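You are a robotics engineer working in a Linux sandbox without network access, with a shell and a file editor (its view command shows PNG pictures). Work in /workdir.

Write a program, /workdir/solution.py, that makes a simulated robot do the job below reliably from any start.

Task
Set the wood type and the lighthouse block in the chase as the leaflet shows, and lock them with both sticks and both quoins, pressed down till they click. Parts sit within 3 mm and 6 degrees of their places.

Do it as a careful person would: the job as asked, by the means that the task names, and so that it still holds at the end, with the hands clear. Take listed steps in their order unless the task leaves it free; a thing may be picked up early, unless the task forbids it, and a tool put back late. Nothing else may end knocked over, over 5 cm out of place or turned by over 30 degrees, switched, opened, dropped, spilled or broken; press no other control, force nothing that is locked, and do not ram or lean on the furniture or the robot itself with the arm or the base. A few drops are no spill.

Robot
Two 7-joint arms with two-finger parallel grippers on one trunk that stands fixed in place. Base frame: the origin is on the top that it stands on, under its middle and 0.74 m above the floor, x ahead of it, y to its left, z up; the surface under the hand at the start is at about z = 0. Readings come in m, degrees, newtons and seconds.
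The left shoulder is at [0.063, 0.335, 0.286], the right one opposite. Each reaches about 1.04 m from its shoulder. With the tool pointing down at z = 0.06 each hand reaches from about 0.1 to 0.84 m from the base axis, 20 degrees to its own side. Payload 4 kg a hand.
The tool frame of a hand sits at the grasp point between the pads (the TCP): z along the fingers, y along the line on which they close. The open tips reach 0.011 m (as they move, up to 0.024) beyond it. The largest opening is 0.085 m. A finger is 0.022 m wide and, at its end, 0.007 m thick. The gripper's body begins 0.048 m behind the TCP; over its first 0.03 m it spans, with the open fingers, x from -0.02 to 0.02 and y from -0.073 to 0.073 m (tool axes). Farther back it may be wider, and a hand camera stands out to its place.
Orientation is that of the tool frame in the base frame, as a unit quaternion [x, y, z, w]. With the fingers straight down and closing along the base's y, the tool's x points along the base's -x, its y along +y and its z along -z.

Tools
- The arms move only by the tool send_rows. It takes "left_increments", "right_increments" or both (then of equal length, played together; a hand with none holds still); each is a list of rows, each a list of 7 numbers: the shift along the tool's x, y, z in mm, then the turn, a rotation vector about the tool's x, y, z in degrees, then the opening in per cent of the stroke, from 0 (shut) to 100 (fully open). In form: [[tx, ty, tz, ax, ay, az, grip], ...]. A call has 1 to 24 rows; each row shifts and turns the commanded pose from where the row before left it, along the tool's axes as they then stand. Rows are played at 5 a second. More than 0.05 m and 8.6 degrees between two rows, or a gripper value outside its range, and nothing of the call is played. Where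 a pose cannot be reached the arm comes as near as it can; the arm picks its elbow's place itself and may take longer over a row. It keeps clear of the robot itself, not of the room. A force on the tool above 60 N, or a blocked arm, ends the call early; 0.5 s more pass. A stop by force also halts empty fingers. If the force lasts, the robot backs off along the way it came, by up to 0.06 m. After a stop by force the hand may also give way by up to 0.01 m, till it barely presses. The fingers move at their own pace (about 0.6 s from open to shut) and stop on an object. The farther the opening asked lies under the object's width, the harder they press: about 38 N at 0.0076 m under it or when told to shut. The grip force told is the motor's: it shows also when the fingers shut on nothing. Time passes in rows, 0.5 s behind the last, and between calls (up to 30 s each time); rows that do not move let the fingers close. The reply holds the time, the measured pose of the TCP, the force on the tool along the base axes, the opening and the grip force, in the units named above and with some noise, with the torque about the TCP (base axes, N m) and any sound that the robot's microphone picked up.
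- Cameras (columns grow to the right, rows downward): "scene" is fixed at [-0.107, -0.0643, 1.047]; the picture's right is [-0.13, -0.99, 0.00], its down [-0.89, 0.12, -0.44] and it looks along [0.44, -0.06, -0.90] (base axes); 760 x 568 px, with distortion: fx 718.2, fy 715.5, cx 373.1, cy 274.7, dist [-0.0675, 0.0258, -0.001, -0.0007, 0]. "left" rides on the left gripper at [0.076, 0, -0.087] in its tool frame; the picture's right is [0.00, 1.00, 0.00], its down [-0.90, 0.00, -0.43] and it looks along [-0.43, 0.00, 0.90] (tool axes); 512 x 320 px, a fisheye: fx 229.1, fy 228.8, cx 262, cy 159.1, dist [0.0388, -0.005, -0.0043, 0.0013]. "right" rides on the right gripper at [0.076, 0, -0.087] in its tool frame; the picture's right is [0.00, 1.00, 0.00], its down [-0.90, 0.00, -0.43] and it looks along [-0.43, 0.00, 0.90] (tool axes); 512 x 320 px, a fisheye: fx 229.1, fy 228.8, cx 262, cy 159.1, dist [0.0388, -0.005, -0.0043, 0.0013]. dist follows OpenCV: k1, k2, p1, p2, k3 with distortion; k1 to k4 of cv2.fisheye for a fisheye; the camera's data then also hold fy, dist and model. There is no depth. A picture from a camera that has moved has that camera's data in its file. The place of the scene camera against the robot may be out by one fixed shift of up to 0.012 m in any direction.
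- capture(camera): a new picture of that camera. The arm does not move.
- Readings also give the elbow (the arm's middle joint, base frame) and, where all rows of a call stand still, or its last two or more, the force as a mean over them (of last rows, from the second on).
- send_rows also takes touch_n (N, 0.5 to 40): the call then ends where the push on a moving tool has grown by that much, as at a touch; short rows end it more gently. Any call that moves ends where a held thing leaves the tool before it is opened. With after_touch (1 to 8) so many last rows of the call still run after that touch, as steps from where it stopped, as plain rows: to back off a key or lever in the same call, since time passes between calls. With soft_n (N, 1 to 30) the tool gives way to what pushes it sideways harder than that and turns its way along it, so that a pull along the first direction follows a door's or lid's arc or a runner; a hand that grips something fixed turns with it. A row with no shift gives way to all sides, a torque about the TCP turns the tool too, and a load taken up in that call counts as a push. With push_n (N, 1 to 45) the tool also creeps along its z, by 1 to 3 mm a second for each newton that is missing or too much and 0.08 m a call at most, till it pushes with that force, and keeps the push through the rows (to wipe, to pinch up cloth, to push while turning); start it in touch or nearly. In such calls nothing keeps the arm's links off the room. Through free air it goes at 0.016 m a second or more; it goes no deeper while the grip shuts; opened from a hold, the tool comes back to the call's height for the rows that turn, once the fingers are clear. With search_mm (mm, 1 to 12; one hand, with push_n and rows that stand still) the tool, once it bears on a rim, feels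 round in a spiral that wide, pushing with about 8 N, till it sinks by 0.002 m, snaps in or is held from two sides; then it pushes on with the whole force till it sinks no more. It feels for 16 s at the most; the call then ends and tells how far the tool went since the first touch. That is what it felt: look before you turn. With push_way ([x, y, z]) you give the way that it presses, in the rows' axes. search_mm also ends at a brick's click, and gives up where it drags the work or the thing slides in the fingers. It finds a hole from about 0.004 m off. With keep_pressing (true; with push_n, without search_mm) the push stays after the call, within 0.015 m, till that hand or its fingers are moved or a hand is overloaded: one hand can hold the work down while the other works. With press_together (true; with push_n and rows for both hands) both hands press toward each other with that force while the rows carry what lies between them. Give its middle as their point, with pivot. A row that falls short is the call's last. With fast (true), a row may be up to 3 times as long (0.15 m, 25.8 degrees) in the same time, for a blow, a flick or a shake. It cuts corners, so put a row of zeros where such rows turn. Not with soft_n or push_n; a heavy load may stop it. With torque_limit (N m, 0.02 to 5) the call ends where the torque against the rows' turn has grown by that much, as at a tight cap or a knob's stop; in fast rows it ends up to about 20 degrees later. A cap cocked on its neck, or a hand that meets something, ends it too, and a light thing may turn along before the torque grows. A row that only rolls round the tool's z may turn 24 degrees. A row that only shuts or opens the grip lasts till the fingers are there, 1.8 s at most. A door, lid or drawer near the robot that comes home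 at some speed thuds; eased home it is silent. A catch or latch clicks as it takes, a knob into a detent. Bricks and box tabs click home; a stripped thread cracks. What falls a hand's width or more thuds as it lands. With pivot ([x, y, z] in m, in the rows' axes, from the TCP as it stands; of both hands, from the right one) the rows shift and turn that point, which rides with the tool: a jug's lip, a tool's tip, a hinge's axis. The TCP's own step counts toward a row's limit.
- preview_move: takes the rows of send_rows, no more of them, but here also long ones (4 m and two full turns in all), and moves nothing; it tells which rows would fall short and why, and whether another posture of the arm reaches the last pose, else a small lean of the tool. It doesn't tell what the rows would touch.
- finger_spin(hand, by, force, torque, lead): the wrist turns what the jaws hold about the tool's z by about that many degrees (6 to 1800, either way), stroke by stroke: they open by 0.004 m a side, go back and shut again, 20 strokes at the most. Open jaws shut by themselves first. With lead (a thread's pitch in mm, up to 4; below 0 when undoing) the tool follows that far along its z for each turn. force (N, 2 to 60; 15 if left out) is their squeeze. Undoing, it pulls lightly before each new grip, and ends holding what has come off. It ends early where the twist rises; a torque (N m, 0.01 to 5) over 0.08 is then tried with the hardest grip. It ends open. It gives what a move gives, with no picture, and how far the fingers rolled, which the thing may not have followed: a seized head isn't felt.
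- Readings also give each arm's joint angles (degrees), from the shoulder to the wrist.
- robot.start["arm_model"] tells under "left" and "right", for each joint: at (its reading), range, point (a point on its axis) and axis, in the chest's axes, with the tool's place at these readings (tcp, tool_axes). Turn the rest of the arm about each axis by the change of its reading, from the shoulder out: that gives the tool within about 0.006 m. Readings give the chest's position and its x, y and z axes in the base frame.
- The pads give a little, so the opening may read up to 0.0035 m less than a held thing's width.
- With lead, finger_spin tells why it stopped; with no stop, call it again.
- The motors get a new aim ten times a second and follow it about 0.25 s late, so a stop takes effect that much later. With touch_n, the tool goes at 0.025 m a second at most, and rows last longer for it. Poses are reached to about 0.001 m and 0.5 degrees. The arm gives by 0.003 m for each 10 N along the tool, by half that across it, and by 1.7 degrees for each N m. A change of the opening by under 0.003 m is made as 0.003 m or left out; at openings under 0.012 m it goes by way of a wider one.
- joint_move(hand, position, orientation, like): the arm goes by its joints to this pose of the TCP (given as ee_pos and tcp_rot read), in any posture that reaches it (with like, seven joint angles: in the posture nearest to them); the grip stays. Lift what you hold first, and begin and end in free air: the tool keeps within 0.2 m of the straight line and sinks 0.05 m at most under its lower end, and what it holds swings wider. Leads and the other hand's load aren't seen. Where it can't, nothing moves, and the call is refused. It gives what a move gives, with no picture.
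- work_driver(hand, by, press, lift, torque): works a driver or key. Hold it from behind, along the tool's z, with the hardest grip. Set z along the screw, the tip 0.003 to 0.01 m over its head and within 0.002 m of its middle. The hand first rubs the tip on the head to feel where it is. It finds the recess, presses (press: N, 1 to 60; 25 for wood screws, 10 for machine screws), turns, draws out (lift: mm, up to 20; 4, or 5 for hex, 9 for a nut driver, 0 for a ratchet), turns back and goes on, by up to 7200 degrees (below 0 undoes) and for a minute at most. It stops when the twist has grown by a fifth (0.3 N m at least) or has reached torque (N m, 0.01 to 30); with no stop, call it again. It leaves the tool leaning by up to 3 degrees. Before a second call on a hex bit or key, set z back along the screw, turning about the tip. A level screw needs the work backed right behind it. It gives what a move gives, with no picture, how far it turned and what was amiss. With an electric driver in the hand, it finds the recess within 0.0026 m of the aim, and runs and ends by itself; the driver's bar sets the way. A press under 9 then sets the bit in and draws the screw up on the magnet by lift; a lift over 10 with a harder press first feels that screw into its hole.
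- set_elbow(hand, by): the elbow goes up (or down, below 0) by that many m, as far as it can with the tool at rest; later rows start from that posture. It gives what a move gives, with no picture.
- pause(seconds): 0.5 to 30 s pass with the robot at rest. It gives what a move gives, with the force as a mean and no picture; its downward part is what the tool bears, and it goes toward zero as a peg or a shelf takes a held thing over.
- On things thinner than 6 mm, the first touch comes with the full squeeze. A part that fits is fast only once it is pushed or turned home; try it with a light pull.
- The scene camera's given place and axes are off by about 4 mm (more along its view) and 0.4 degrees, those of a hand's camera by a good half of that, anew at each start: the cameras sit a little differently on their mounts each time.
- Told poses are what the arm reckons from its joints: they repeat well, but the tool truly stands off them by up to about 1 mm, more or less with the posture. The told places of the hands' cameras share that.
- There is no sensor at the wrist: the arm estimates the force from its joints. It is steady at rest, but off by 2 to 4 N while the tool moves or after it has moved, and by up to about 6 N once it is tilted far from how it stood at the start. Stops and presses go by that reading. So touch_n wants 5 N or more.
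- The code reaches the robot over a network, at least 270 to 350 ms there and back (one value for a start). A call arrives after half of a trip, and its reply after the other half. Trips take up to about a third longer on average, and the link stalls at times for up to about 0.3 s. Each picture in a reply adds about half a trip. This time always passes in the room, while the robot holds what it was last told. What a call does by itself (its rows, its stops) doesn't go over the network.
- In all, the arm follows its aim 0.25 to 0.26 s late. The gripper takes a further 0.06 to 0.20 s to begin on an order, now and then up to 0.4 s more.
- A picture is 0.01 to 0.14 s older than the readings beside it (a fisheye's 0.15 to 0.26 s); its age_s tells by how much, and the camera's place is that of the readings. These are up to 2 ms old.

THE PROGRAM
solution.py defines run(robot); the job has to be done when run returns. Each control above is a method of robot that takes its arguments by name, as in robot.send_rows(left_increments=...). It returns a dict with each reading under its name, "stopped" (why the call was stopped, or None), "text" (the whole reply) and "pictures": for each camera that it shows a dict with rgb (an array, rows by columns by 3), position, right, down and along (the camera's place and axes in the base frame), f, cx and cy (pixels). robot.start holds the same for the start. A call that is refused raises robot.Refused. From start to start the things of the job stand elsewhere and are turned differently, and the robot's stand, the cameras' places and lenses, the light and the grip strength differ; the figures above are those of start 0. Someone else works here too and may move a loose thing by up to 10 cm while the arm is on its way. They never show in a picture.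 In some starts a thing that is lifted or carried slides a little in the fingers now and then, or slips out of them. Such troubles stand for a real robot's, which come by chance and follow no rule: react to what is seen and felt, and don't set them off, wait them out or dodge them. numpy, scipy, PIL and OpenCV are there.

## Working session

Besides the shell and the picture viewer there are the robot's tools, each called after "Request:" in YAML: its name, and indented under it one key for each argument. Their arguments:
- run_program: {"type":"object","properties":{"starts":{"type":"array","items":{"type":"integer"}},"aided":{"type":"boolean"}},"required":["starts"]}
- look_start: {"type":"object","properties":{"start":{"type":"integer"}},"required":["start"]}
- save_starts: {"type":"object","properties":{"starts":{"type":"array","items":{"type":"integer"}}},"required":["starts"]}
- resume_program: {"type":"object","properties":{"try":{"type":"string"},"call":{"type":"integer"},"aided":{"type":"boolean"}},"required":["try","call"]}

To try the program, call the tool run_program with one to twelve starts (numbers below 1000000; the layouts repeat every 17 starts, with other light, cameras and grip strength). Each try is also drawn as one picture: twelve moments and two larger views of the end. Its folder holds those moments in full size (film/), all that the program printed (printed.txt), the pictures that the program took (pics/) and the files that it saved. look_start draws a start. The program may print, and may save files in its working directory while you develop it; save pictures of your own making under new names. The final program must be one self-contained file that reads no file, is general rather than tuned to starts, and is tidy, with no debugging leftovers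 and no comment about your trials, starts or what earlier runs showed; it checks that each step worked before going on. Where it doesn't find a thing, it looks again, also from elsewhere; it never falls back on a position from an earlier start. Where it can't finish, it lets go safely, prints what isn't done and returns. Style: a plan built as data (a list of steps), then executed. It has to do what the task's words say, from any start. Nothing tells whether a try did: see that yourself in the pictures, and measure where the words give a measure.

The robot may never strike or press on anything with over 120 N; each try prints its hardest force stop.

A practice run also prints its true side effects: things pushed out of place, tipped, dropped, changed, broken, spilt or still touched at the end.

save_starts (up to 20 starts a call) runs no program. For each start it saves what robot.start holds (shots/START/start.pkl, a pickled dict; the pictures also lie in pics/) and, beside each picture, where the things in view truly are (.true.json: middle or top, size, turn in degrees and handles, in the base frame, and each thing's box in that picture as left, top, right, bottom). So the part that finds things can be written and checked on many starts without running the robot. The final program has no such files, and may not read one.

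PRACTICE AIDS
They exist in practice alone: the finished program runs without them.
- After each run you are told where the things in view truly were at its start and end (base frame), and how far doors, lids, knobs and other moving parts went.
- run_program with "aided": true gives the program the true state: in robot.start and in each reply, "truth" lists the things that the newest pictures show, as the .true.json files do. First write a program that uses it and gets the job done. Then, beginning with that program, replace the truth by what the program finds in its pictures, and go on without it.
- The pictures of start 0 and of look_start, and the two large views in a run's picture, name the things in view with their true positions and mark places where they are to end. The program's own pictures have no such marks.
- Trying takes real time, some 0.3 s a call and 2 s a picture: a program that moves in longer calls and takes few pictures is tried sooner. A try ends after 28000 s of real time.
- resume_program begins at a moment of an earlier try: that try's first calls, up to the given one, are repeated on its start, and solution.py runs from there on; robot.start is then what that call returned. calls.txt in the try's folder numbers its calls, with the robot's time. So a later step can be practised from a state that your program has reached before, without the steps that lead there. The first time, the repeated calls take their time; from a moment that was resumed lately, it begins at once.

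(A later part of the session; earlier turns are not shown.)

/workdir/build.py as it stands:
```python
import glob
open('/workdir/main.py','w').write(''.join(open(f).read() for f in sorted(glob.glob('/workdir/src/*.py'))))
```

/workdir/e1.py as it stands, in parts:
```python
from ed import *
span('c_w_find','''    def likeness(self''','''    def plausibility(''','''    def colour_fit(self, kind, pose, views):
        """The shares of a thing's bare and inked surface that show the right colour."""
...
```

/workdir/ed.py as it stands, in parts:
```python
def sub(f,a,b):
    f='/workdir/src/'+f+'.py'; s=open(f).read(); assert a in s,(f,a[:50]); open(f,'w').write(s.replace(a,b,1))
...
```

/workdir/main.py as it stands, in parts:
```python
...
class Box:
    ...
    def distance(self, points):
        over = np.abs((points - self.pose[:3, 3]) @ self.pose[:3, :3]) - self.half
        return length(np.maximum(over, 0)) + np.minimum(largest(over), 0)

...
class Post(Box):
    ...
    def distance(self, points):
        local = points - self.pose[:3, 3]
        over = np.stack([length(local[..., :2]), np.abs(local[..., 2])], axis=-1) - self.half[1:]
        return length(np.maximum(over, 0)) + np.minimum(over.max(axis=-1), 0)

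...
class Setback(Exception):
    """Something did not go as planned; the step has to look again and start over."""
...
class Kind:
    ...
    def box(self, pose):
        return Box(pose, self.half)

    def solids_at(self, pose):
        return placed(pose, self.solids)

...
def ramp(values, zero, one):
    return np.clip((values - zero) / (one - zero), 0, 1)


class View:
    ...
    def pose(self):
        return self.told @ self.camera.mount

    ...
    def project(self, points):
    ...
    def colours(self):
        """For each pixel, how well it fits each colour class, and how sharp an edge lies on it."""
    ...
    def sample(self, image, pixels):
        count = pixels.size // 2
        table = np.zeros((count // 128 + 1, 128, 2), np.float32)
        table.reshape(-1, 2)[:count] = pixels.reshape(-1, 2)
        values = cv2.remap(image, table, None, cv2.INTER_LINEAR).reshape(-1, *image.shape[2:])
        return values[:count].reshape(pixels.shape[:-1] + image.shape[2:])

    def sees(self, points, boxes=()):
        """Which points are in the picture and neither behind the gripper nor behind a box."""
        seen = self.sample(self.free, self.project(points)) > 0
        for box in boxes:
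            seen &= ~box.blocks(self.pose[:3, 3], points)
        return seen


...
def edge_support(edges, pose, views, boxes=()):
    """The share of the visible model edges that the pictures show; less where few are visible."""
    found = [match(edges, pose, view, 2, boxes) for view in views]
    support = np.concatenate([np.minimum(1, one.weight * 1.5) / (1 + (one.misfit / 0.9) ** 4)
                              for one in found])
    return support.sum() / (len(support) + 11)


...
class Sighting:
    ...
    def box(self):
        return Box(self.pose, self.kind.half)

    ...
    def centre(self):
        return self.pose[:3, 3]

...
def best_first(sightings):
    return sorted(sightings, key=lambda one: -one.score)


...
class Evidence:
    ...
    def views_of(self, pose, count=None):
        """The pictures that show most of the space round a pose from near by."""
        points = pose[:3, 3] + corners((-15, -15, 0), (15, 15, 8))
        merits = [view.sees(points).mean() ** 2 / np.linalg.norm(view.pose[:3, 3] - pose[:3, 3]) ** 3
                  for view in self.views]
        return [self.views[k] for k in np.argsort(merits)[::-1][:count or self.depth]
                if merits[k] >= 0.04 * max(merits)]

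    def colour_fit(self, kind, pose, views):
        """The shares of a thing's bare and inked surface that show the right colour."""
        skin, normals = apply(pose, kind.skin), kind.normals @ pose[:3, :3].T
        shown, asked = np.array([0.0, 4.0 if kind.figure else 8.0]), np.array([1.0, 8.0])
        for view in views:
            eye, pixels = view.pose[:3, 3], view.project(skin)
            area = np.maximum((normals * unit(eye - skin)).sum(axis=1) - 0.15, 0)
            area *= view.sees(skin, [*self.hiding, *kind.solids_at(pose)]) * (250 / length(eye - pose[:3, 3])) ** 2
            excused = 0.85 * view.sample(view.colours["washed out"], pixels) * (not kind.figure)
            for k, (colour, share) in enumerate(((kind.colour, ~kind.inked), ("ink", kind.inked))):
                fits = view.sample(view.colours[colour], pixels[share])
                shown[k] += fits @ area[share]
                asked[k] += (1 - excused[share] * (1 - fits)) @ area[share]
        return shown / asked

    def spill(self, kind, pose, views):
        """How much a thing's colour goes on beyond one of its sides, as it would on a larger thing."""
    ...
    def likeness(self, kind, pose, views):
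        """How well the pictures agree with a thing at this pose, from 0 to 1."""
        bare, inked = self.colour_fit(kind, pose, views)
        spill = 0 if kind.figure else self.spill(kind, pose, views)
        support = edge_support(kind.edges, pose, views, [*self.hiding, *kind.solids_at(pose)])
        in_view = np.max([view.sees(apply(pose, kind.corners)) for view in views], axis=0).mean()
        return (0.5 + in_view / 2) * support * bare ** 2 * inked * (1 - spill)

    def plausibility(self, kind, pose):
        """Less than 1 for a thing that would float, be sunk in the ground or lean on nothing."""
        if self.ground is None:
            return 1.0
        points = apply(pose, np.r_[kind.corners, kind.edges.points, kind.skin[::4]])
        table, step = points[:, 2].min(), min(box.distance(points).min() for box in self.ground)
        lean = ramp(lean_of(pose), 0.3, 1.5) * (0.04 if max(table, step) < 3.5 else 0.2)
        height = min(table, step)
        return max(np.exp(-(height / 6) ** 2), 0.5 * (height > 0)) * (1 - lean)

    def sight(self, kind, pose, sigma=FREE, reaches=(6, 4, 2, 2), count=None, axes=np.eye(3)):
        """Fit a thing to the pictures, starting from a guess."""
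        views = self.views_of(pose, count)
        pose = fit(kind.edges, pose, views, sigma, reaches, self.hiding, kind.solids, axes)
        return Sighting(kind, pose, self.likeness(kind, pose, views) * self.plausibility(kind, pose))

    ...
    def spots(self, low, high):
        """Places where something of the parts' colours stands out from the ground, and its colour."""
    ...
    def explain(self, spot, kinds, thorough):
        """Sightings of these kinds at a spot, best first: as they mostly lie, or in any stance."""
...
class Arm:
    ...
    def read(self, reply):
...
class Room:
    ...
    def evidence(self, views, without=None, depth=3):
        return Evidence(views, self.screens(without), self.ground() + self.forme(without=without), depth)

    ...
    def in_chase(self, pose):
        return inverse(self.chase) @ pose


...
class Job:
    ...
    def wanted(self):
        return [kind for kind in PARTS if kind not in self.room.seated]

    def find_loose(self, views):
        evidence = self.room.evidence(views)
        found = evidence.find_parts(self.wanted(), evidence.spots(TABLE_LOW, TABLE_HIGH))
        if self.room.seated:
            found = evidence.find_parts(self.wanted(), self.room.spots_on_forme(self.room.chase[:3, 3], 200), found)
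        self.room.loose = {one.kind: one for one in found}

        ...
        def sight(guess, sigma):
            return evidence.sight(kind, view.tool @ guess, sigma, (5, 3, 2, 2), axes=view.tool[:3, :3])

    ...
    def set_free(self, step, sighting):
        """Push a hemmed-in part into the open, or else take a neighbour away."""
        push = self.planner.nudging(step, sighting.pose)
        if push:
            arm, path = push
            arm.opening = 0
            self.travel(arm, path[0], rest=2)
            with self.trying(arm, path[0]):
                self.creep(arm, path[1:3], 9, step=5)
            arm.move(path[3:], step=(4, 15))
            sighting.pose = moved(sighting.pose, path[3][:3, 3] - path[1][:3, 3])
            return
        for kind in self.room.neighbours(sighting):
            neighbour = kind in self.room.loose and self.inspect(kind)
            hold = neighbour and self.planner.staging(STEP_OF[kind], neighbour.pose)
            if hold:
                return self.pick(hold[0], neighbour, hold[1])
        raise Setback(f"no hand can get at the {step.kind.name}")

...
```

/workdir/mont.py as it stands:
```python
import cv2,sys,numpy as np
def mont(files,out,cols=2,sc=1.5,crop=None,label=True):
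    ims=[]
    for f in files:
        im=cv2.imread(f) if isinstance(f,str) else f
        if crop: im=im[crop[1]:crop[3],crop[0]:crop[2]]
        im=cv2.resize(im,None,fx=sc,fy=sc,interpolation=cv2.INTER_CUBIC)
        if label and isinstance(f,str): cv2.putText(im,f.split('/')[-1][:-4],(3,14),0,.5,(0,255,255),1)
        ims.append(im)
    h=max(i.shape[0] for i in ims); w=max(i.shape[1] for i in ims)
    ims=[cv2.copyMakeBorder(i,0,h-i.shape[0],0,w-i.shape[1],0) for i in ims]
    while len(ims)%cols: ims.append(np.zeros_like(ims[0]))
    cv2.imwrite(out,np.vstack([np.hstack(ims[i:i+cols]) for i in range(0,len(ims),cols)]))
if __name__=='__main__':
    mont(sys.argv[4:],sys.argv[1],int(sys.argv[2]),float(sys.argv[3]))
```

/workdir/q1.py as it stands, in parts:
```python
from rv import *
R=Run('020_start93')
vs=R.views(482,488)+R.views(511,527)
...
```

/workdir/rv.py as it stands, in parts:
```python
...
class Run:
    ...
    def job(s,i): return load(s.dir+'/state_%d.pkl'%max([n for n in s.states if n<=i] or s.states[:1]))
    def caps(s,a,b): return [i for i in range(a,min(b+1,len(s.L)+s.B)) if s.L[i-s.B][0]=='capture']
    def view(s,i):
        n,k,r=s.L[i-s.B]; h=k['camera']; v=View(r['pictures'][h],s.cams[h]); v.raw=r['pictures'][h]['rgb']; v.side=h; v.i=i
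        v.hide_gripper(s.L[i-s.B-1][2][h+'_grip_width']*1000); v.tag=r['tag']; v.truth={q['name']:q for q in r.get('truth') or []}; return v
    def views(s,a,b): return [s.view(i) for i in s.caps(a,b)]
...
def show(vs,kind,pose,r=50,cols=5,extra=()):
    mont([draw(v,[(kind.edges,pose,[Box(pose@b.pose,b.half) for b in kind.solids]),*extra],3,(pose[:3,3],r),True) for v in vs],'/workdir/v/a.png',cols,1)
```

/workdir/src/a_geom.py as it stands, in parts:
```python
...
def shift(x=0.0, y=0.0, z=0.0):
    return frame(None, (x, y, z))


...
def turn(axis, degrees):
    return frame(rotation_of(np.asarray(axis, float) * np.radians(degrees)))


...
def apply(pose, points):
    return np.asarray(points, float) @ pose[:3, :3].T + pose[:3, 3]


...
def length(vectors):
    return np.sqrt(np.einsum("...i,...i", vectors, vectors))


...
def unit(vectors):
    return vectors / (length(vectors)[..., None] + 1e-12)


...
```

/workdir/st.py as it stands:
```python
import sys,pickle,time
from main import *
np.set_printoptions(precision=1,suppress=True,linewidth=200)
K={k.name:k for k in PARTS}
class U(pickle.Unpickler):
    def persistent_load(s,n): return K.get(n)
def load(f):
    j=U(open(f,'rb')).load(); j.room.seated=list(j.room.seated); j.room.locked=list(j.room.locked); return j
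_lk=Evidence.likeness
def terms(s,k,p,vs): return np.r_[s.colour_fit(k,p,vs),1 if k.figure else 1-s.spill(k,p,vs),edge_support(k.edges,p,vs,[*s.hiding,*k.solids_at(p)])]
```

View /workdir/v/a.png

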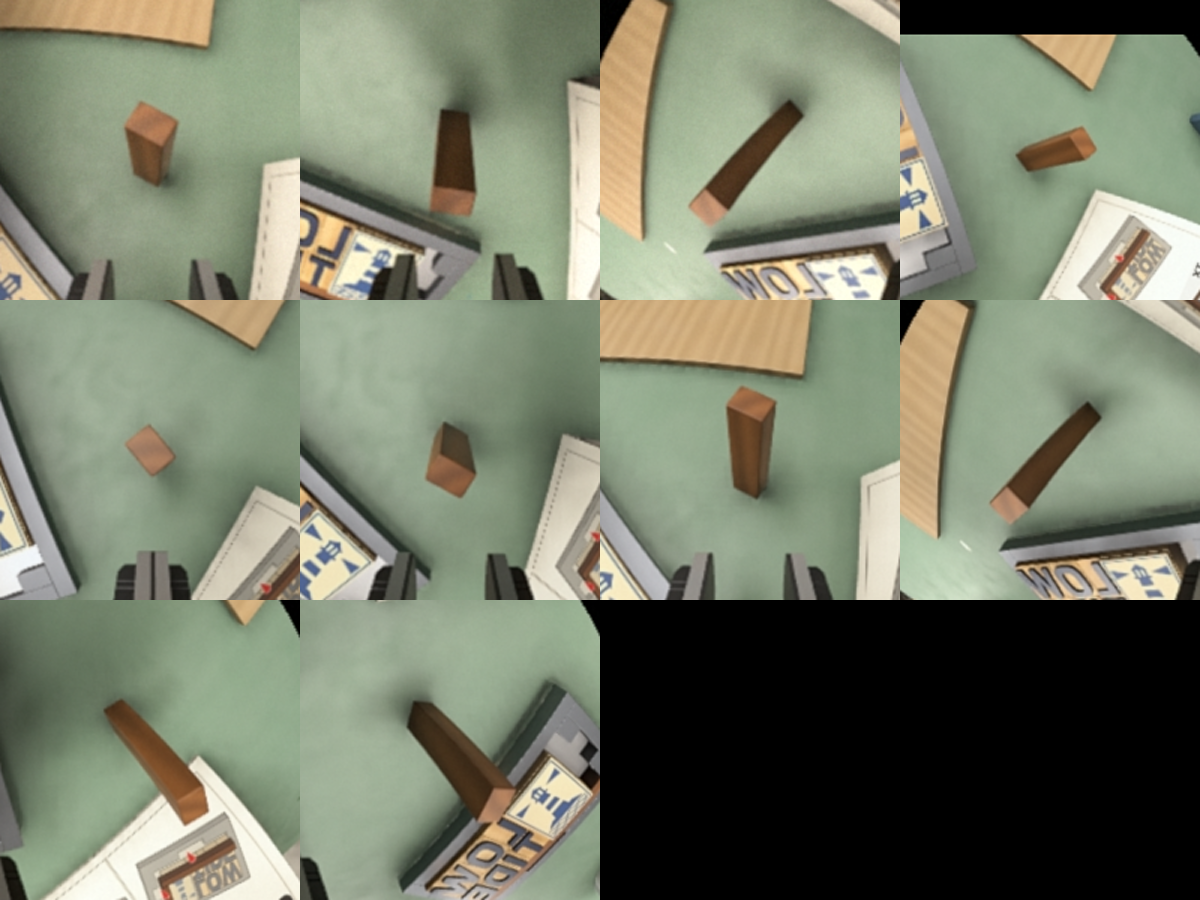

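```bash
cd /workdir; sed -n 1,140p src/c_view.py; grep -h 'inspect [sl]s .* turns 1' runs/01[4-9]_*/trace.txt runs/020_*/trace.txt | awk '{print $3,$4}' | sort | tr '\n' ';'
```

```text
# ---------------------------------------------------------------------------------------------
# Pictures and model fitting
# ---------------------------------------------------------------------------------------------

TABLE_COLOUR = np.array([0.85, 1.0, 0.85])


def ramp(values, zero, one):
    return np.clip((values - zero) / (one - zero), 0, 1)


class View:
    """A picture of a hand camera, with the camera's pose and the part hidden by the gripper."""

    def __init__(self, picture, camera):
        self.camera = camera
        self.told = told_pose(picture)
        self.focal = np.array([picture["f"], picture["fy"]])
        self.centre = np.array([picture["cx"], picture["cy"]])
        self.bend = np.array(picture["dist"])
        self.rgb = cv2.GaussianBlur(picture["rgb"].astype(np.float32), (0, 0), 0.6)
        self.free = np.ones(self.rgb.shape[:2], np.uint8)

    @property
    def pose(self):
        return self.told @ self.camera.mount

    @property
    def tool(self):
        return self.told @ inverse(self.camera.rig)

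    def project(self, points):
        pose = self.pose
        local = (points - pose[:3, 3]) @ pose[:3, :3]
        off_axis = np.hypot(local[..., 0], local[..., 1]) + 1e-9
        angle = np.minimum(np.arctan2(off_axis, local[..., 2]), 1.6)
        square, k = angle ** 2, self.bend
        radius = angle * (1 + square * (k[0] + square * (k[1] + square * (k[2] + square * k[3]))))
        return local[..., :2] * (radius / off_axis)[..., None] * self.focal + self.centre

    @cached_property
    def colours(self):
        """For each pixel, how well it fits each colour class, and how sharp an edge lies on it."""
        red, green, blue = np.moveaxis(self.rgb * self.camera.gain, 2, 0)
        total = red + green + blue + 15
        warm, verdant = (red - blue) / total, (green - (red + blue) / 2) / total
        hue = verdant / np.maximum(warm, 0.03)
        shade, glare = ramp(total, 420, 200), ramp(total, 620, 740)
        tint = warm + 0.045 * glare
        yellow = ramp(verdant, 0.05, 0.07) * ramp(warm, 0.16, 0.2)
        slope = np.hypot(*(cv2.Sobel(self.rgb, -1, k, 1 - k) for k in (0, 1))) / 8
        maps = {
            "wood": ramp(tint, 0.035, 0.07) * ramp(hue, -0.03, 0.03) * (1 - yellow),
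            "brown": ramp(warm, 0.06, 0.1) * ramp(hue, 0.04, -0.01) * ramp(hue, -0.22, -0.15),
            "red": ramp(tint, 0.04, 0.08) * ramp(hue, -0.14, -0.22),
            "ink": ramp(warm - 0.09 * shade, 0.07, 0.025) * ramp(verdant - 0.02 * shade, 0.028, 0.013),
            "grey": ramp(np.abs(warm + 0.01), 0.07, 0.04) * ramp(verdant, 0.025, 0.01),
            "washed out": ramp(blue, 135, 170),
            "clutter": np.maximum(yellow, ramp(warm, -0.06, -0.1)),
            "edge": np.minimum(1, np.linalg.norm(slope, axis=2) / total * 14)}
        return {name: values.astype(np.float32) for name, values in maps.items()}

    def hide_gripper(self, opening):
        rows, columns = np.indices(self.free.shape)
        self.free[:] = np.hypot(columns - self.centre[0], rows - self.centre[1]) < 258
        half, tip = opening / 2, tip_reach(opening)
        solids = [corners((-38, -40, -90), (38, 40, -72)), corners((-18, -24, -75), (18, 24, -50))]
        for side in (-1, 1):
            knuckle = np.r_[corners((-17, half - 1, tip - 55), (17, half + 33, tip - 39)),
                            corners((-21, 4, -85), (21, 70, -72))]
            solids += [solid * (1, side, 1) for solid in (
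                corners((-11, half, tip - 40), (11, half + 7, tip)),
                corners((-8, half, tip - 42), (8, half + 13, tip - 6)), knuckle)]
        covered = np.zeros_like(self.free)
        for solid in solids:
            outline = self.project(apply(self.tool, solid)).round().astype(np.int32)
            cv2.fillConvexPoly(covered, cv2.convexHull(outline), 1)
        self.free[cv2.dilate(covered, np.ones((5, 5), np.uint8)) > 0] = 0
        self.free[[0, -1]] = self.free[:, [0, -1]] = 0

    def sample(self, image, pixels):
        count = pixels.size // 2
        table = np.zeros((count // 128 + 1, 128, 2), np.float32)
        table.reshape(-1, 2)[:count] = pixels.reshape(-1, 2)
        values = cv2.remap(image, table, None, cv2.INTER_LINEAR).reshape(-1, *image.shape[2:])
        return values[:count].reshape(pixels.shape[:-1] + image.shape[2:])

    def sees(self, points, boxes=()):
        """Which points are in the picture and neither behind the gripper nor behind a box."""
        seen = self.sample(self.free, self.project(points)) > 0
        for box in boxes:
            seen &= ~box.blocks(self.pose[:3, 3], points)
        return seen


def told_pose(picture):
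    left, _, right = np.linalg.svd(np.array([picture[key] for key in ("right", "down", "along")]).T)
    return frame(left @ right, np.array(picture["position"]) * 1000)


class Camera:
    """How a hand camera sits on its tool: as told (rig) and the correction found for it (mount)."""

    def __init__(self, tool, picture):
        self.rig = inverse(tool) @ told_pose(picture)
        self.mount = np.eye(4)
        self.gain = np.ones(3)
        self.readings = 1

    def balance(self, views):
        """Take the colour cast out, going by the green table."""
        pixels = np.concatenate([view.rgb[view.free > 0][::7] for view in views]) + 1
        red, _, blue = (pixels / pixels[:, 1:2]).T
        table = (red + blue < 1.82) & (np.abs(red - blue) < 0.28) & (pixels[:, 1] > 50)
        self.gain = TABLE_COLOUR / (np.median(red[table]), 1, np.median(blue[table]))

    def refine_rig(self, tool, picture):
        self.readings += 1
        self.rig = between(self.rig, inverse(tool) @ told_pose(picture), 1 / self.readings)


@dataclass
class Matches:
    """Model points, how a shift of each moves it across its edge in the picture, and the misfit."""
    points: np.ndarray
    slopes: np.ndarray
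    misfit: np.ndarray
    weight: np.ndarray
    index: np.ndarray


def match(edges, pose, view, reach, boxes=()):
    """Search across each visible model edge for the colour step that belongs to it."""
    points = apply(pose, edges.points)
    sight = unit(view.pose[:3, 3] - points)
    facing = np.einsum("nkj,nj->nk", edges.faces @ pose[:3, :3].T, sight)
    index = np.nonzero(np.where(edges.inked, facing.min(axis=1), facing.max(axis=1)) > 0.12)[0]
    index = index[view.sees(points[index], boxes)]
ls 0.36;ls 0.37;ls 0.38;ls 0.44;ls 0.45;ss 0.24;ss 0.42;ss 0.42;ss 0.44;ss 0.44;ss 0.44;ss 0.45;ss 0.45;ss 0.45;ss 0.45;ss 0.46;ss 0.46;ss 0.46;ss 0.47;ss 0.47;ss 0.48;ss 0.50;ss 0.58;
```

```bash
cd /workdir; cat > q2.py <<'E'
from rv import *
R=Run('020_start93')
vs=R.views(482,488)+R.views(511,527)
j=R.job(460); room=j.room
k=SHORT_STICK
best=None
ev=room.evidence(vs,depth=10)
c=[ev.sight(k,shift(370,20,44)@turn(Z,y)@turn(Y,90),LEVEL) for y in range(0,180,15)]
b=best_first(c)[0]; print(b.score,b.centre)
for v in vs:
    e=room.evidence([v])
    print(v.i,v.side,np.round(e.colour_fit(k,b.pose,[v]),2),round(e.spill(k,b.pose,[v]),2),round(edge_support(k.edges,b.pose,[v],[*e.hiding,*k.solids_at(b.pose)]),2),round(e.likeness(k,b.pose,[v]),2), 'shown',v.sees(b.outline).mean())
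    skin=apply(b.pose,k.skin); n=k.normals@b.pose[:3,:3].T
    for f in np.unique(n.round(2),axis=0):
        m=(np.abs(n-f).max(axis=1)<0.02)
        a=(n[m]*unit(v.pose[:3,3]-skin[m])).sum(1).mean()
        if a>0.15:
            px=v.project(skin[m]).round().astype(int); px=np.clip(px,0,[511,319])
            print('      ',round(a,2),np.median(v.raw[px[:,1],px[:,0]],axis=0),{c:round(float(v.sample(v.colours[c],v.project(skin[m])).mean()),2) for c in('brown','wood','red','washed out')})
E
python q2.py
```

```text
0.18840709118873056 [369.89  20.08  44.  ]
484 left [0.78 1.  ] 0.0 0.27 0.17 shown 1.0
       0.22 [102.  74.  47.] {'brown': 0.4, 'wood': 0.73, 'red': 0.0, 'washed out': 0.0}
       0.93 [172. 120.  86.] {'brown': 0.98, 'wood': 0.04, 'red': 0.0, 'washed out': 0.0}
486 left [0.39 1.  ] 0.0 0.5 0.07 shown 1.0
       0.79 [142.  98.  73.] {'brown': 0.96, 'wood': 0.06, 'red': 0.0, 'washed out': 0.0}
       0.46 [59. 41. 23.] {'brown': 0.19, 'wood': 0.89, 'red': 0.0, 'washed out': 0.0}
488 left [0.47 1.  ] 0.0 0.6 0.13 shown 1.0
       0.57 [192. 148. 116.] {'brown': 0.9, 'wood': 0.12, 'red': 0.0, 'washed out': 0.01}
       0.67 [70. 49. 29.] {'brown': 0.37, 'wood': 0.74, 'red': 0.0, 'washed out': 0.0}
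511 right [0.75 1.  ] 0.0 0.49 0.27 shown 1.0
       0.16 [126. 101.  67.] {'brown': 0.17, 'wood': 0.85, 'red': 0.0, 'washed out': 0.0}
       0.48 [98. 67. 37.] {'brown': 0.74, 'wood': 0.42, 'red': 0.0, 'washed out': 0.0}
       0.79 [161. 111.  69.] {'brown': 0.81, 'wood': 0.23, 'red': 0.0, 'washed out': 0.0}
513 right [0.98 1.  ] 0.0 0.45 0.43 shown 1.0
       1.0 [164. 123.  97.] {'brown': 1.0, 'wood': 0.01, 'red': 0.0, 'washed out': 0.0}
517 right [0.75 1.  ] 0.0 0.31 0.17 shown 1.0
       0.95 [133.  91.  63.] {'brown': 0.99, 'wood': 0.03, 'red': 0.0, 'washed out': 0.0}
       0.18 [73. 62. 45.] {'brown': 0.02, 'wood': 0.92, 'red': 0.0, 'washed out': 0.0}
519 right [0.73 1.  ] 0.0 0.59 0.32 shown 1.0
       0.43 [93. 64. 38.] {'brown': 0.71, 'wood': 0.46, 'red': 0.0, 'washed out': 0.0}
       0.78 [153. 104.  69.] {'brown': 0.98, 'wood': 0.04, 'red': 0.0, 'washed out': 0.0}
       0.2 [90. 74. 54.] {'brown': 0.02, 'wood': 0.86, 'red': 0.0, 'washed out': 0.0}
522 right [0.51 1.  ] 0.0 0.59 0.15 shown 1.0
       0.59 [179. 140. 111.] {'brown': 0.92, 'wood': 0.1, 'red': 0.0, 'washed out': 0.0}
       0.66 [68. 48. 29.] {'brown': 0.4, 'wood': 0.73, 'red': 0.0, 'washed out': 0.0}
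524 right [0.9 1. ] 0.0 0.58 0.48 shown 1.0
       0.65 [105.  67.  37.] {'brown': 0.88, 'wood': 0.19, 'red': 0.0, 'washed out': 0.0}
       0.58 [158. 104.  63.] {'brown': 1.0, 'wood': 0.0, 'red': 0.0, 'washed out': 0.0}
527 right [0.22 1.  ] 0.0 0.6 0.03 shown 1.0
       0.58 [170. 128.  96.] {'brown': 1.0, 'wood': 0.0, 'red': 0.0, 'washed out': 0.0}
       0.54 [60. 44. 25.] {'brown': 0.11, 'wood': 0.94, 'red': 0.0, 'washed out': 0.0}
       0.36 [82. 63. 42.] {'brown': 0.14, 'wood': 0.8, 'red': 0.0, 'washed out': 0.0}
```

```bash
cd /workdir; cp main.py main_old.py; cat ed.py; cat > q3.py <<'E'
from ed import *
sub('c_view','''            "washed out": ramp(blue, 135, 170),''','''            "untrue": np.maximum(ramp(blue, 135, 170), ramp(total, 260, 190) * ramp(warm, 0.1, 0.16)),''')
sub('c_w_find','view.colours["washed out"]','view.colours["untrue"]')
sub('c_view','''        """For each pixel, how well it fits each colour class, and how sharp an edge lies on it."""''','''        """For each pixel, how well it fits each colour class, how untrue glare or deep shade make its hue,
        and how sharp an edge lies on it."""''')
sub('c_w_find','''        height = min(table, step)
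        return max(np.exp(-(height / 6) ** 2), 0.5 * (height > 0)) * (1 - lean)''','''        height, buried = min(table, step), min(box.distance(pose[:3, 3]) for box in self.ground) < -3
        return max(np.exp(-(height / 6) ** 2), 0.5 * (height > 0)) * (1 - lean) * (1 - 0.8 * buried)''')
sub('h_job','''        raise Setback(f"no hand can get at the {step.kind.name}")''','''        self.room.loose.pop(step.kind, None)
        raise Setback(f"no hand can get at the {step.kind.name}")''')
E
python q3.py; python build.py; sed -i "s/'washed out'/'untrue'/" q2.py; python q2.py | grep -v '^   '; cat st.py
```

```text
def sub(f,a,b):
    f='/workdir/src/'+f+'.py'; s=open(f).read(); assert a in s,(f,a[:50]); open(f,'w').write(s.replace(a,b,1))
def span(f,a,b,new):
    f='/workdir/src/'+f+'.py'; s=open(f).read(); i=s.index(a); j=s.index(b,i+1) if b else len(s); open(f,'w').write(s[:i]+new+s[j:])
0.37885799815382104 [369.89  20.08  44.  ]
484 left [0.82 1.  ] 0.0 0.27 0.18 shown 1.0
486 left [0.75 1.  ] 0.0 0.5 0.28 shown 1.0
488 left [0.8 1. ] 0.0 0.6 0.39 shown 1.0
511 right [0.82 1.  ] 0.0 0.49 0.32 shown 1.0
513 right [0.98 1.  ] 0.0 0.45 0.43 shown 1.0
517 right [0.83 1.  ] 0.0 0.31 0.21 shown 1.0
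519 right [0.82 1.  ] 0.0 0.59 0.39 shown 1.0
522 right [0.83 1.  ] 0.0 0.59 0.41 shown 1.0
524 right [0.95 1.  ] 0.0 0.58 0.52 shown 1.0
527 right [0.51 1.  ] 0.0 0.6 0.16 shown 1.0
import sys,pickle,time
from main import *
np.set_printoptions(precision=1,suppress=True,linewidth=200)
K={k.name:k for k in PARTS}
class U(pickle.Unpickler):
    def persistent_load(s,n): return K.get(n)
def load(f):
    j=U(open(f,'rb')).load(); j.room.seated=list(j.room.seated); j.room.locked=list(j.room.locked); return j
_lk=Evidence.likeness
def terms(s,k,p,vs): return np.r_[s.colour_fit(k,p,vs),1 if k.figure else 1-s.spill(k,p,vs),edge_support(k.edges,p,vs,[*s.hiding,*k.solids_at(p)])]
```

```bash
cd /workdir; cat > q4.py <<'E'
import sys,re,glob
if sys.argv[1]=='old':
    import main_old; sys.modules['main']=main_old
from rv import *
import copy
for d in sorted(glob.glob('runs/0[12][089]_start*')):
    if not re.search('018|019|020',d): continue
    name=d.split('/')[-1]; R=Run(name); T=open(d+'/trace.txt').read()
    rng=[(0,None)]+[(int(a),int(b)) for a,b in re.findall(r'(\d+)-(\d+) survey \n',T)]
    for a,b in rng[:3]:
        j=R.job(a); 
        if b is None: vs=[R.view(i) for i in R.caps(0,60)[:10]]
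        else: vs=R.views(a,b)
        tr={}
        for v in vs: tr.update(v.truth)
        t=time.time(); j.find_loose(vs); out=[]
        for k in j.wanted():
            one=j.room.loose.get(k); q=[q for n,q in tr.items() if n.lower()==k.name.lower() or n.lower().endswith(k.name.lower())]
            e=None if not(one and q) else length(np.array(q[0]['centre'])*1000-one.centre)
            if k.colour!='wood' or one is None or e is None or e>6: out.append('%s:%s/%s'%(k.name[-7:].replace(' ',''),'-' if one is None else '%.2f'%one.score,'?' if e is None else '%.0f'%e))
        print(name,a,' '.join(out),flush=True)
E
(timeout 570 python q4.py old > q4_old.log 2>&1 &  timeout 570 python q4.py new > q4_new.log 2>&1; wait); paste -d'\n' q4_old.log q4_new.log | cut -c1-200 | head -90
```

```text
018_start52 0 etterW:0.31/? etterO:0.67/? etterL:0.42/? etterE:0.48/? etterD:0.50/? etterI:0.43/? etterT:0.50/? gstick:0.49/2 tstick:0.50/1 gquoin:0.51/2 tquoin:0.51/1
018_start52 0 etterW:0.31/? etterO:0.67/? etterL:0.42/? etterE:0.48/? etterD:0.50/? etterI:0.43/? etterT:0.50/? gstick:0.51/2 tstick:0.53/1 gquoin:0.52/2 tquoin:0.51/1
018_start53 0 etterW:0.65/? etterO:0.63/? etterL:0.56/? etterE:0.55/? etterD:0.43/? etterI:0.26/? etterT:0.63/? gstick:0.64/1 tstick:0.61/1 gquoin:0.60/1 tquoin:0.59/1
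018_start53 0 etterW:0.65/? etterO:0.63/? etterL:0.56/? etterE:0.55/? etterD:0.43/? etterI:0.26/? etterT:0.63/? gstick:0.66/1 tstick:0.62/1 gquoin:0.61/1 tquoin:0.59/1
018_start55 0 etterW:0.35/? etterO:0.61/? etterL:0.52/? etterE:0.52/? etterD:0.63/? etterI:0.43/? etterT:0.38/? gstick:0.64/1 tstick:0.52/1 gquoin:0.67/0 tquoin:0.66/1
018_start55 0 etterW:0.35/? etterO:0.61/? etterL:0.52/? etterE:0.52/? etterD:0.63/? etterI:0.43/? etterT:0.38/? gstick:0.69/1 tstick:0.53/1 gquoin:0.68/0 tquoin:0.66/1
018_start57 0 etterW:0.38/? etterO:0.59/? etterL:0.56/? etterE:0.22/? etterD:0.32/? etterI:0.54/? etterT:0.58/? gstick:0.71/2 tstick:0.53/1 gquoin:0.65/1 tquoin:0.60/2
018_start57 0 etterW:0.38/? etterO:0.59/? etterL:0.56/? etterE:0.22/? etterD:0.32/? etterI:0.54/? etterT:0.58/? gstick:0.71/2 tstick:0.56/1 gquoin:0.66/1 tquoin:0.61/2
018_start58 0 etterW:0.60/? etterO:0.64/? etterL:0.51/? etterE:0.56/? etterD:0.53/? etterI:0.51/? etterT:0.24/? gstick:0.55/1 tstick:0.51/1 gquoin:0.69/1 tquoin:0.57/1
018_start58 0 etterW:0.60/? etterO:0.64/? etterL:0.51/? etterE:0.56/? etterD:0.53/? etterI:0.51/? etterT:0.24/? gstick:0.61/1 tstick:0.51/1 gquoin:0.70/1 tquoin:0.58/1
018_start60 0 etterW:0.63/? etterO:0.64/? etterL:0.56/? etterE:0.34/? etterD:0.40/? etterI:0.45/? etterT:0.58/? gstick:0.65/2 tstick:0.48/2 gquoin:0.69/1 tquoin:0.61/1
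018_start60 0 etterW:0.63/? etterO:0.64/? etterL:0.56/? etterE:0.34/? etterD:0.40/? etterI:0.45/? etterT:0.58/? gstick:0.68/2 tstick:0.53/1 gquoin:0.69/1 tquoin:0.61/1
018_start62 0 etterW:0.53/? etterO:0.40/? etterL:0.46/? etterE:0.45/? etterD:0.45/? etterI:0.33/? etterT:0.48/? gstick:0.43/2 tstick:0.53/1 gquoin:0.58/1 tquoin:0.61/1
018_start62 0 etterW:0.53/? etterO:0.40/? etterL:0.46/? etterE:0.45/? etterD:0.45/? etterI:0.33/? etterT:0.48/? gstick:0.45/2 tstick:0.53/1 gquoin:0.58/1 tquoin:0.61/1
018_start64 0 etterW:0.62/? etterO:0.68/? etterL:0.60/? etterE:0.58/? etterD:0.39/? etterI:0.45/? etterT:0.57/? gstick:0.72/2 tstick:0.46/1 gquoin:0.60/1 tquoin:0.62/1
018_start64 0 etterW:0.62/? etterO:0.68/? etterL:0.60/? etterE:0.58/? etterD:0.39/? etterI:0.45/? etterT:0.57/? gstick:0.74/2 tstick:0.52/1 gquoin:0.61/1 tquoin:0.63/1
019_start68 0 etterW:0.59/? etterO:0.60/? etterL:0.49/? etterE:0.22/? etterD:0.65/? etterI:0.31/? etterT:0.58/? gstick:0.55/1 tstick:0.51/1 gquoin:0.59/0 tquoin:0.57/0
019_start68 0 etterW:0.59/? etterO:0.60/? etterL:0.49/? etterE:0.22/? etterD:0.65/? etterI:0.31/? etterT:0.58/? gstick:0.57/1 tstick:0.57/1 gquoin:0.60/0 tquoin:0.58/0
019_start68 121 etterL:0.56/? etterE:0.31/? etterD:0.59/? etterI:0.52/? etterT:0.69/? gstick:0.57/1 tstick:0.44/1 gquoin:0.71/1 tquoin:0.54/1
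019_start68 121 etterL:0.56/? etterE:0.31/? etterD:0.59/? etterI:0.52/? etterT:0.69/? gstick:0.57/1 tstick:0.47/1 gquoin:0.71/1 tquoin:0.54/1
019_start71 0 etterW:0.46/? etterO:0.48/? etterL:0.47/? etterE:0.52/? etterD:0.49/? etterI:0.43/? etterT:0.52/? gstick:0.58/2 tstick:0.45/1 gquoin:0.64/1 tquoin:0.57/2
019_start71 0 etterW:0.46/? etterO:0.48/? etterL:0.47/? etterE:0.52/? etterD:0.49/? etterI:0.43/? etterT:0.52/? gstick:0.61/2 tstick:0.50/1 gquoin:0.64/1 tquoin:0.57/2
019_start73 0 etterW:0.45/? etterO:0.62/? etterL:0.62/? etterE:0.49/? etterD:0.58/? etterI:0.31/? etterT:0.53/? gstick:0.53/2 tstick:0.41/2 gquoin:0.60/2 tquoin:0.59/2
019_start73 0 etterW:0.45/? etterO:0.62/? etterL:0.62/? etterE:0.49/? etterD:0.58/? etterI:0.31/? etterT:0.53/? gstick:0.60/2 tstick:0.49/2 gquoin:0.61/2 tquoin:0.59/2
019_start76 0 etterW:0.52/? etterO:0.54/? etterL:0.54/? etterE:0.50/? etterD:0.55/? etterI:0.50/? etterT:0.40/? gstick:0.63/4 tstick:0.46/1 gquoin:0.51/0 tquoin:0.52/1
019_start76 0 etterW:0.52/? etterO:0.54/? etterL:0.54/? etterE:0.50/? etterD:0.55/? etterI:0.50/? etterT:0.40/? gstick:0.67/4 tstick:0.50/1 gquoin:0.52/0 tquoin:0.52/1
019_start78 0 etterW:0.32/? etterO:0.49/? etterL:0.49/? etterE:0.54/? etterD:0.47/? etterI:0.43/? etterT:0.55/? gstick:0.68/1 tstick:0.58/1 gquoin:0.58/0 tquoin:0.53/1
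019_start78 0 etterW:0.32/? etterO:0.49/? etterL:0.49/? etterE:0.54/? etterD:0.47/? etterI:0.43/? etterT:0.55/? gstick:0.69/1 tstick:0.60/1 gquoin:0.58/0 tquoin:0.54/1
019_start80 0 etterW:0.60/? etterO:0.59/? etterL:0.50/? etterE:0.44/? etterD:0.55/? etterI:0.44/? etterT:0.27/? gstick:0.61/1 tstick:0.37/3 gquoin:0.66/1 tquoin:0.60/1
019_start80 0 etterW:0.60/? etterO:0.59/? etterL:0.50/? etterE:0.44/? etterD:0.55/? etterI:0.44/? etterT:0.27/? gstick:0.67/1 tstick:0.39/3 gquoin:0.67/1 tquoin:0.61/1
019_start82 0 etterW:0.43/? etterO:0.53/? etterL:0.51/? etterE:0.52/? etterD:0.61/? etterI:0.47/? etterT:0.56/? gstick:0.70/1 tstick:0.61/1 gquoin:0.68/1 tquoin:0.63/1
019_start82 0 etterW:0.43/? etterO:0.53/? etterL:0.51/? etterE:0.52/? etterD:0.61/? etterI:0.47/? etterT:0.56/? gstick:0.72/1 tstick:0.63/1 gquoin:0.68/1 tquoin:0.64/1
019_start83 0 etterW:0.58/? etterO:0.52/? etterL:0.52/? etterE:0.35/? etterD:0.43/? etterI:0.52/? etterT:0.58/? gstick:0.54/1 tstick:0.40/2 gquoin:0.63/1 tquoin:0.49/1
019_start83 0 etterW:0.58/? etterO:0.52/? etterL:0.52/? etterE:0.35/? etterD:0.43/? etterI:0.52/? etterT:0.58/? gstick:0.55/1 tstick:0.43/2 gquoin:0.63/1 tquoin:0.49/1
019_start84 0 etterW:0.51/? etterO:0.58/? etterL:0.47/? etterE:0.39/? etterD:0.50/? etterI:0.47/? etterT:0.45/? gstick:0.54/1 tstick:0.58/1 gquoin:0.52/0 tquoin:0.65/0
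019_start84 0 etterW:0.51/? etterO:0.58/? etterL:0.47/? etterE:0.39/? etterD:0.50/? etterI:0.47/? etterT:0.45/? gstick:0.62/1 tstick:0.62/1 gquoin:0.53/0 tquoin:0.66/0
019_start87 0 etterW:0.61/? etterO:0.62/? etterL:0.55/? etterE:0.52/? etterD:0.41/? etterI:0.27/? etterT:0.60/? gstick:0.60/1 tstick:0.60/1 gquoin:0.59/1 tquoin:0.57/1
019_start87 0 etterW:0.61/? etterO:0.62/? etterL:0.55/? etterE:0.52/? etterD:0.41/? etterI:0.27/? etterT:0.60/? gstick:0.62/1 tstick:0.61/1 gquoin:0.59/1 tquoin:0.57/1
020_start101 0 etterW:0.56/? etterO:0.61/? etterL:0.52/? etterE:0.41/? etterD:0.50/? etterI:0.51/? etterT:0.48/? gstick:0.53/2 tstick:0.48/1 gquoin:0.47/1 tquoin:0.65/1
020_start101 0 etterW:0.56/? etterO:0.61/? etterL:0.52/? etterE:0.41/? etterD:0.50/? etterI:0.51/? etterT:0.48/? gstick:0.60/2 tstick:0.51/1 gquoin:0.48/1 tquoin:0.65/1
020_start85 0 etterW:0.61/? etterO:0.58/? etterL:0.47/? etterE:0.20/? etterD:0.65/? etterI:0.41/? etterT:0.60/? gstick:0.58/1 tstick:0.56/1 gquoin:0.63/0 tquoin:0.60/1
020_start85 0 etterW:0.61/? etterO:0.58/? etterL:0.47/? etterE:0.20/? etterD:0.65/? etterI:0.41/? etterT:0.60/? gstick:0.61/1 tstick:0.61/1 gquoin:0.63/0 tquoin:0.60/1
020_start88 0 etterW:0.60/? etterO:0.54/? etterL:0.57/? etterE:0.61/? etterD:0.50/? etterI:0.53/? etterT:0.61/? gstick:0.52/2 tstick:0.42/1 gquoin:0.58/2 tquoin:0.53/2
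020_start88 0 etterW:0.60/? etterO:0.54/? etterL:0.57/? etterE:0.61/? etterD:0.50/? etterI:0.53/? etterT:0.61/? gstick:0.56/2 tstick:0.49/1 gquoin:0.58/2 tquoin:0.54/2
020_start90 0 etterW:0.45/? etterO:0.62/? etterL:0.62/? etterE:0.48/? etterD:0.57/? etterI:0.17/? etterT:0.47/? gstick:0.56/1 tstick:0.41/1 gquoin:0.62/1 tquoin:0.60/1
020_start90 0 etterW:0.45/? etterO:0.62/? etterL:0.62/? etterE:0.48/? etterD:0.57/? etterI:0.17/? etterT:0.47/? gstick:0.59/1 tstick:0.48/1 gquoin:0.63/1 tquoin:0.60/1
020_start93 0 etterW:0.56/? etterO:0.56/? etterL:0.62/? etterE:0.48/? etterD:0.56/? etterI:0.51/? etterT:0.43/? gstick:0.67/1 tstick:0.60/1 gquoin:0.58/1 tquoin:0.55/1
020_start93 0 etterW:0.56/? etterO:0.56/? etterL:0.62/? etterE:0.48/? etterD:0.56/? etterI:0.51/? etterT:0.43/? gstick:0.69/1 tstick:0.62/1 gquoin:0.58/1 tquoin:0.56/1
020_start93 488 tstick:0.21/0 gquoin:0.58/1 tquoin:0.58/1
020_start93 488 tstick:0.39/0 gquoin:0.58/1 tquoin:0.58/1
020_start93 527 tstick:0.19/192 gquoin:0.64/0 tquoin:0.57/1
020_start93 527 tstick:0.18/193 gquoin:0.64/0 tquoin:0.57/1
020_start96 0 etterW:0.59/? etterO:0.50/? etterL:0.48/? etterE:0.55/? etterD:0.53/? etterI:0.43/? etterT:0.51/? gstick:0.46/1 tstick:0.40/1 gquoin:0.50/1 tquoin:0.58/0
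020_start96 0 etterW:0.59/? etterO:0.50/? etterL:0.48/? etterE:0.55/? etterD:0.53/? etterI:0.43/? etterT:0.51/? gstick:0.48/1 tstick:0.44/1 gquoin:0.51/1 tquoin:0.59/0
020_start97 0 etterW:0.59/? etterO:0.64/? etterL:0.53/? etterE:0.41/? etterD:0.54/? etterI:0.44/? etterT:0.32/? gstick:0.63/1 tstick:0.45/3 gquoin:0.57/1 tquoin:0.59/1
020_start97 0 etterW:0.59/? etterO:0.64/? etterL:0.53/? etterE:0.41/? etterD:0.54/? etterI:0.44/? etterT:0.32/? gstick:0.65/1 tstick:0.46/2 gquoin:0.57/1 tquoin:0.60/1
020_start99 0 etterW:0.50/? etterO:0.55/? etterL:0.57/? etterE:0.54/? etterD:0.60/? etterI:0.45/? etterT:0.59/? gstick:0.68/1 tstick:0.57/2 gquoin:0.66/2 tquoin:0.58/1
020_start99 0 etterW:0.50/? etterO:0.55/? etterL:0.57/? etterE:0.54/? etterD:0.60/? etterI:0.45/? etterT:0.59/? gstick:0.72/1 tstick:0.60/2 gquoin:0.67/2 tquoin:0.60/1
```

```bash
cd /workdir; cat > q5.py <<'E'
from rv import *
R=Run('020_start93'); j=R.job(527); vs=R.views(527,551); room=j.room
print([k.name for k in room.seated])
j.find_loose(vs); one=room.loose[SHORT_STICK]; print(one.score, room.in_chase(one.pose), one.centre)
ev=room.evidence(vs)
print('plaus',ev.plausibility(SHORT_STICK,one.pose),[round(float(b.distance(one.centre)),1) for b in ev.ground])
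sp=ev.spots(TABLE_LOW,TABLE_HIGH)
for s,c in sp:
    if length(s-(370,20,17))<90:
        print(s,c)
        for th in (0,1): print('   ',[(round(o.score,2),o.centre.round()) for o in ev.explain(s,[SHORT_STICK],th)])
c=[ev.sight(SHORT_STICK,shift(370,20,44)@turn(Z,y)@turn(Y,90),LEVEL) for y in range(0,180,15)]
b=best_first(c)[0]; print(b.score,b.centre)
show(ev.views_of(b.pose,3)+ev.views_of(one.pose,3),SHORT_STICK,b.pose,90,3,[(SHORT_STICK.edges,one.pose,[])])
E
python q5.py
```

```text
['letter W', 'letter O', 'letter L', 'letter E', 'letter D', 'letter I', 'letter T', 'lighthouse block', 'long stick']
0.17958385803088786 [[ -1.     0.02  -0.01  34.82]
 [ -0.02  -0.96  -0.29 -40.81]
 [ -0.02  -0.29   0.96  34.32]
 [  0.     0.     0.     1.  ]] [ 249.92 -130.59   34.29]
plaus 0.7323234113669257 [253.0, 117.4, 28.3, 124.4, 99.3, 58.0, 23.5, 86.9, 44.4, 15.0, 77.6, 99.1, 75.9, 62.2, 99.5, 71.8, 57.6, 32.4, 11.4, 9.3]
[371.  21.  17.] ['wood', 'brown']
    []
    [(np.float64(0.09), array([371.,  17.,  44.]))]
0.23725639354534128 [369.89  20.21  44.  ]
```

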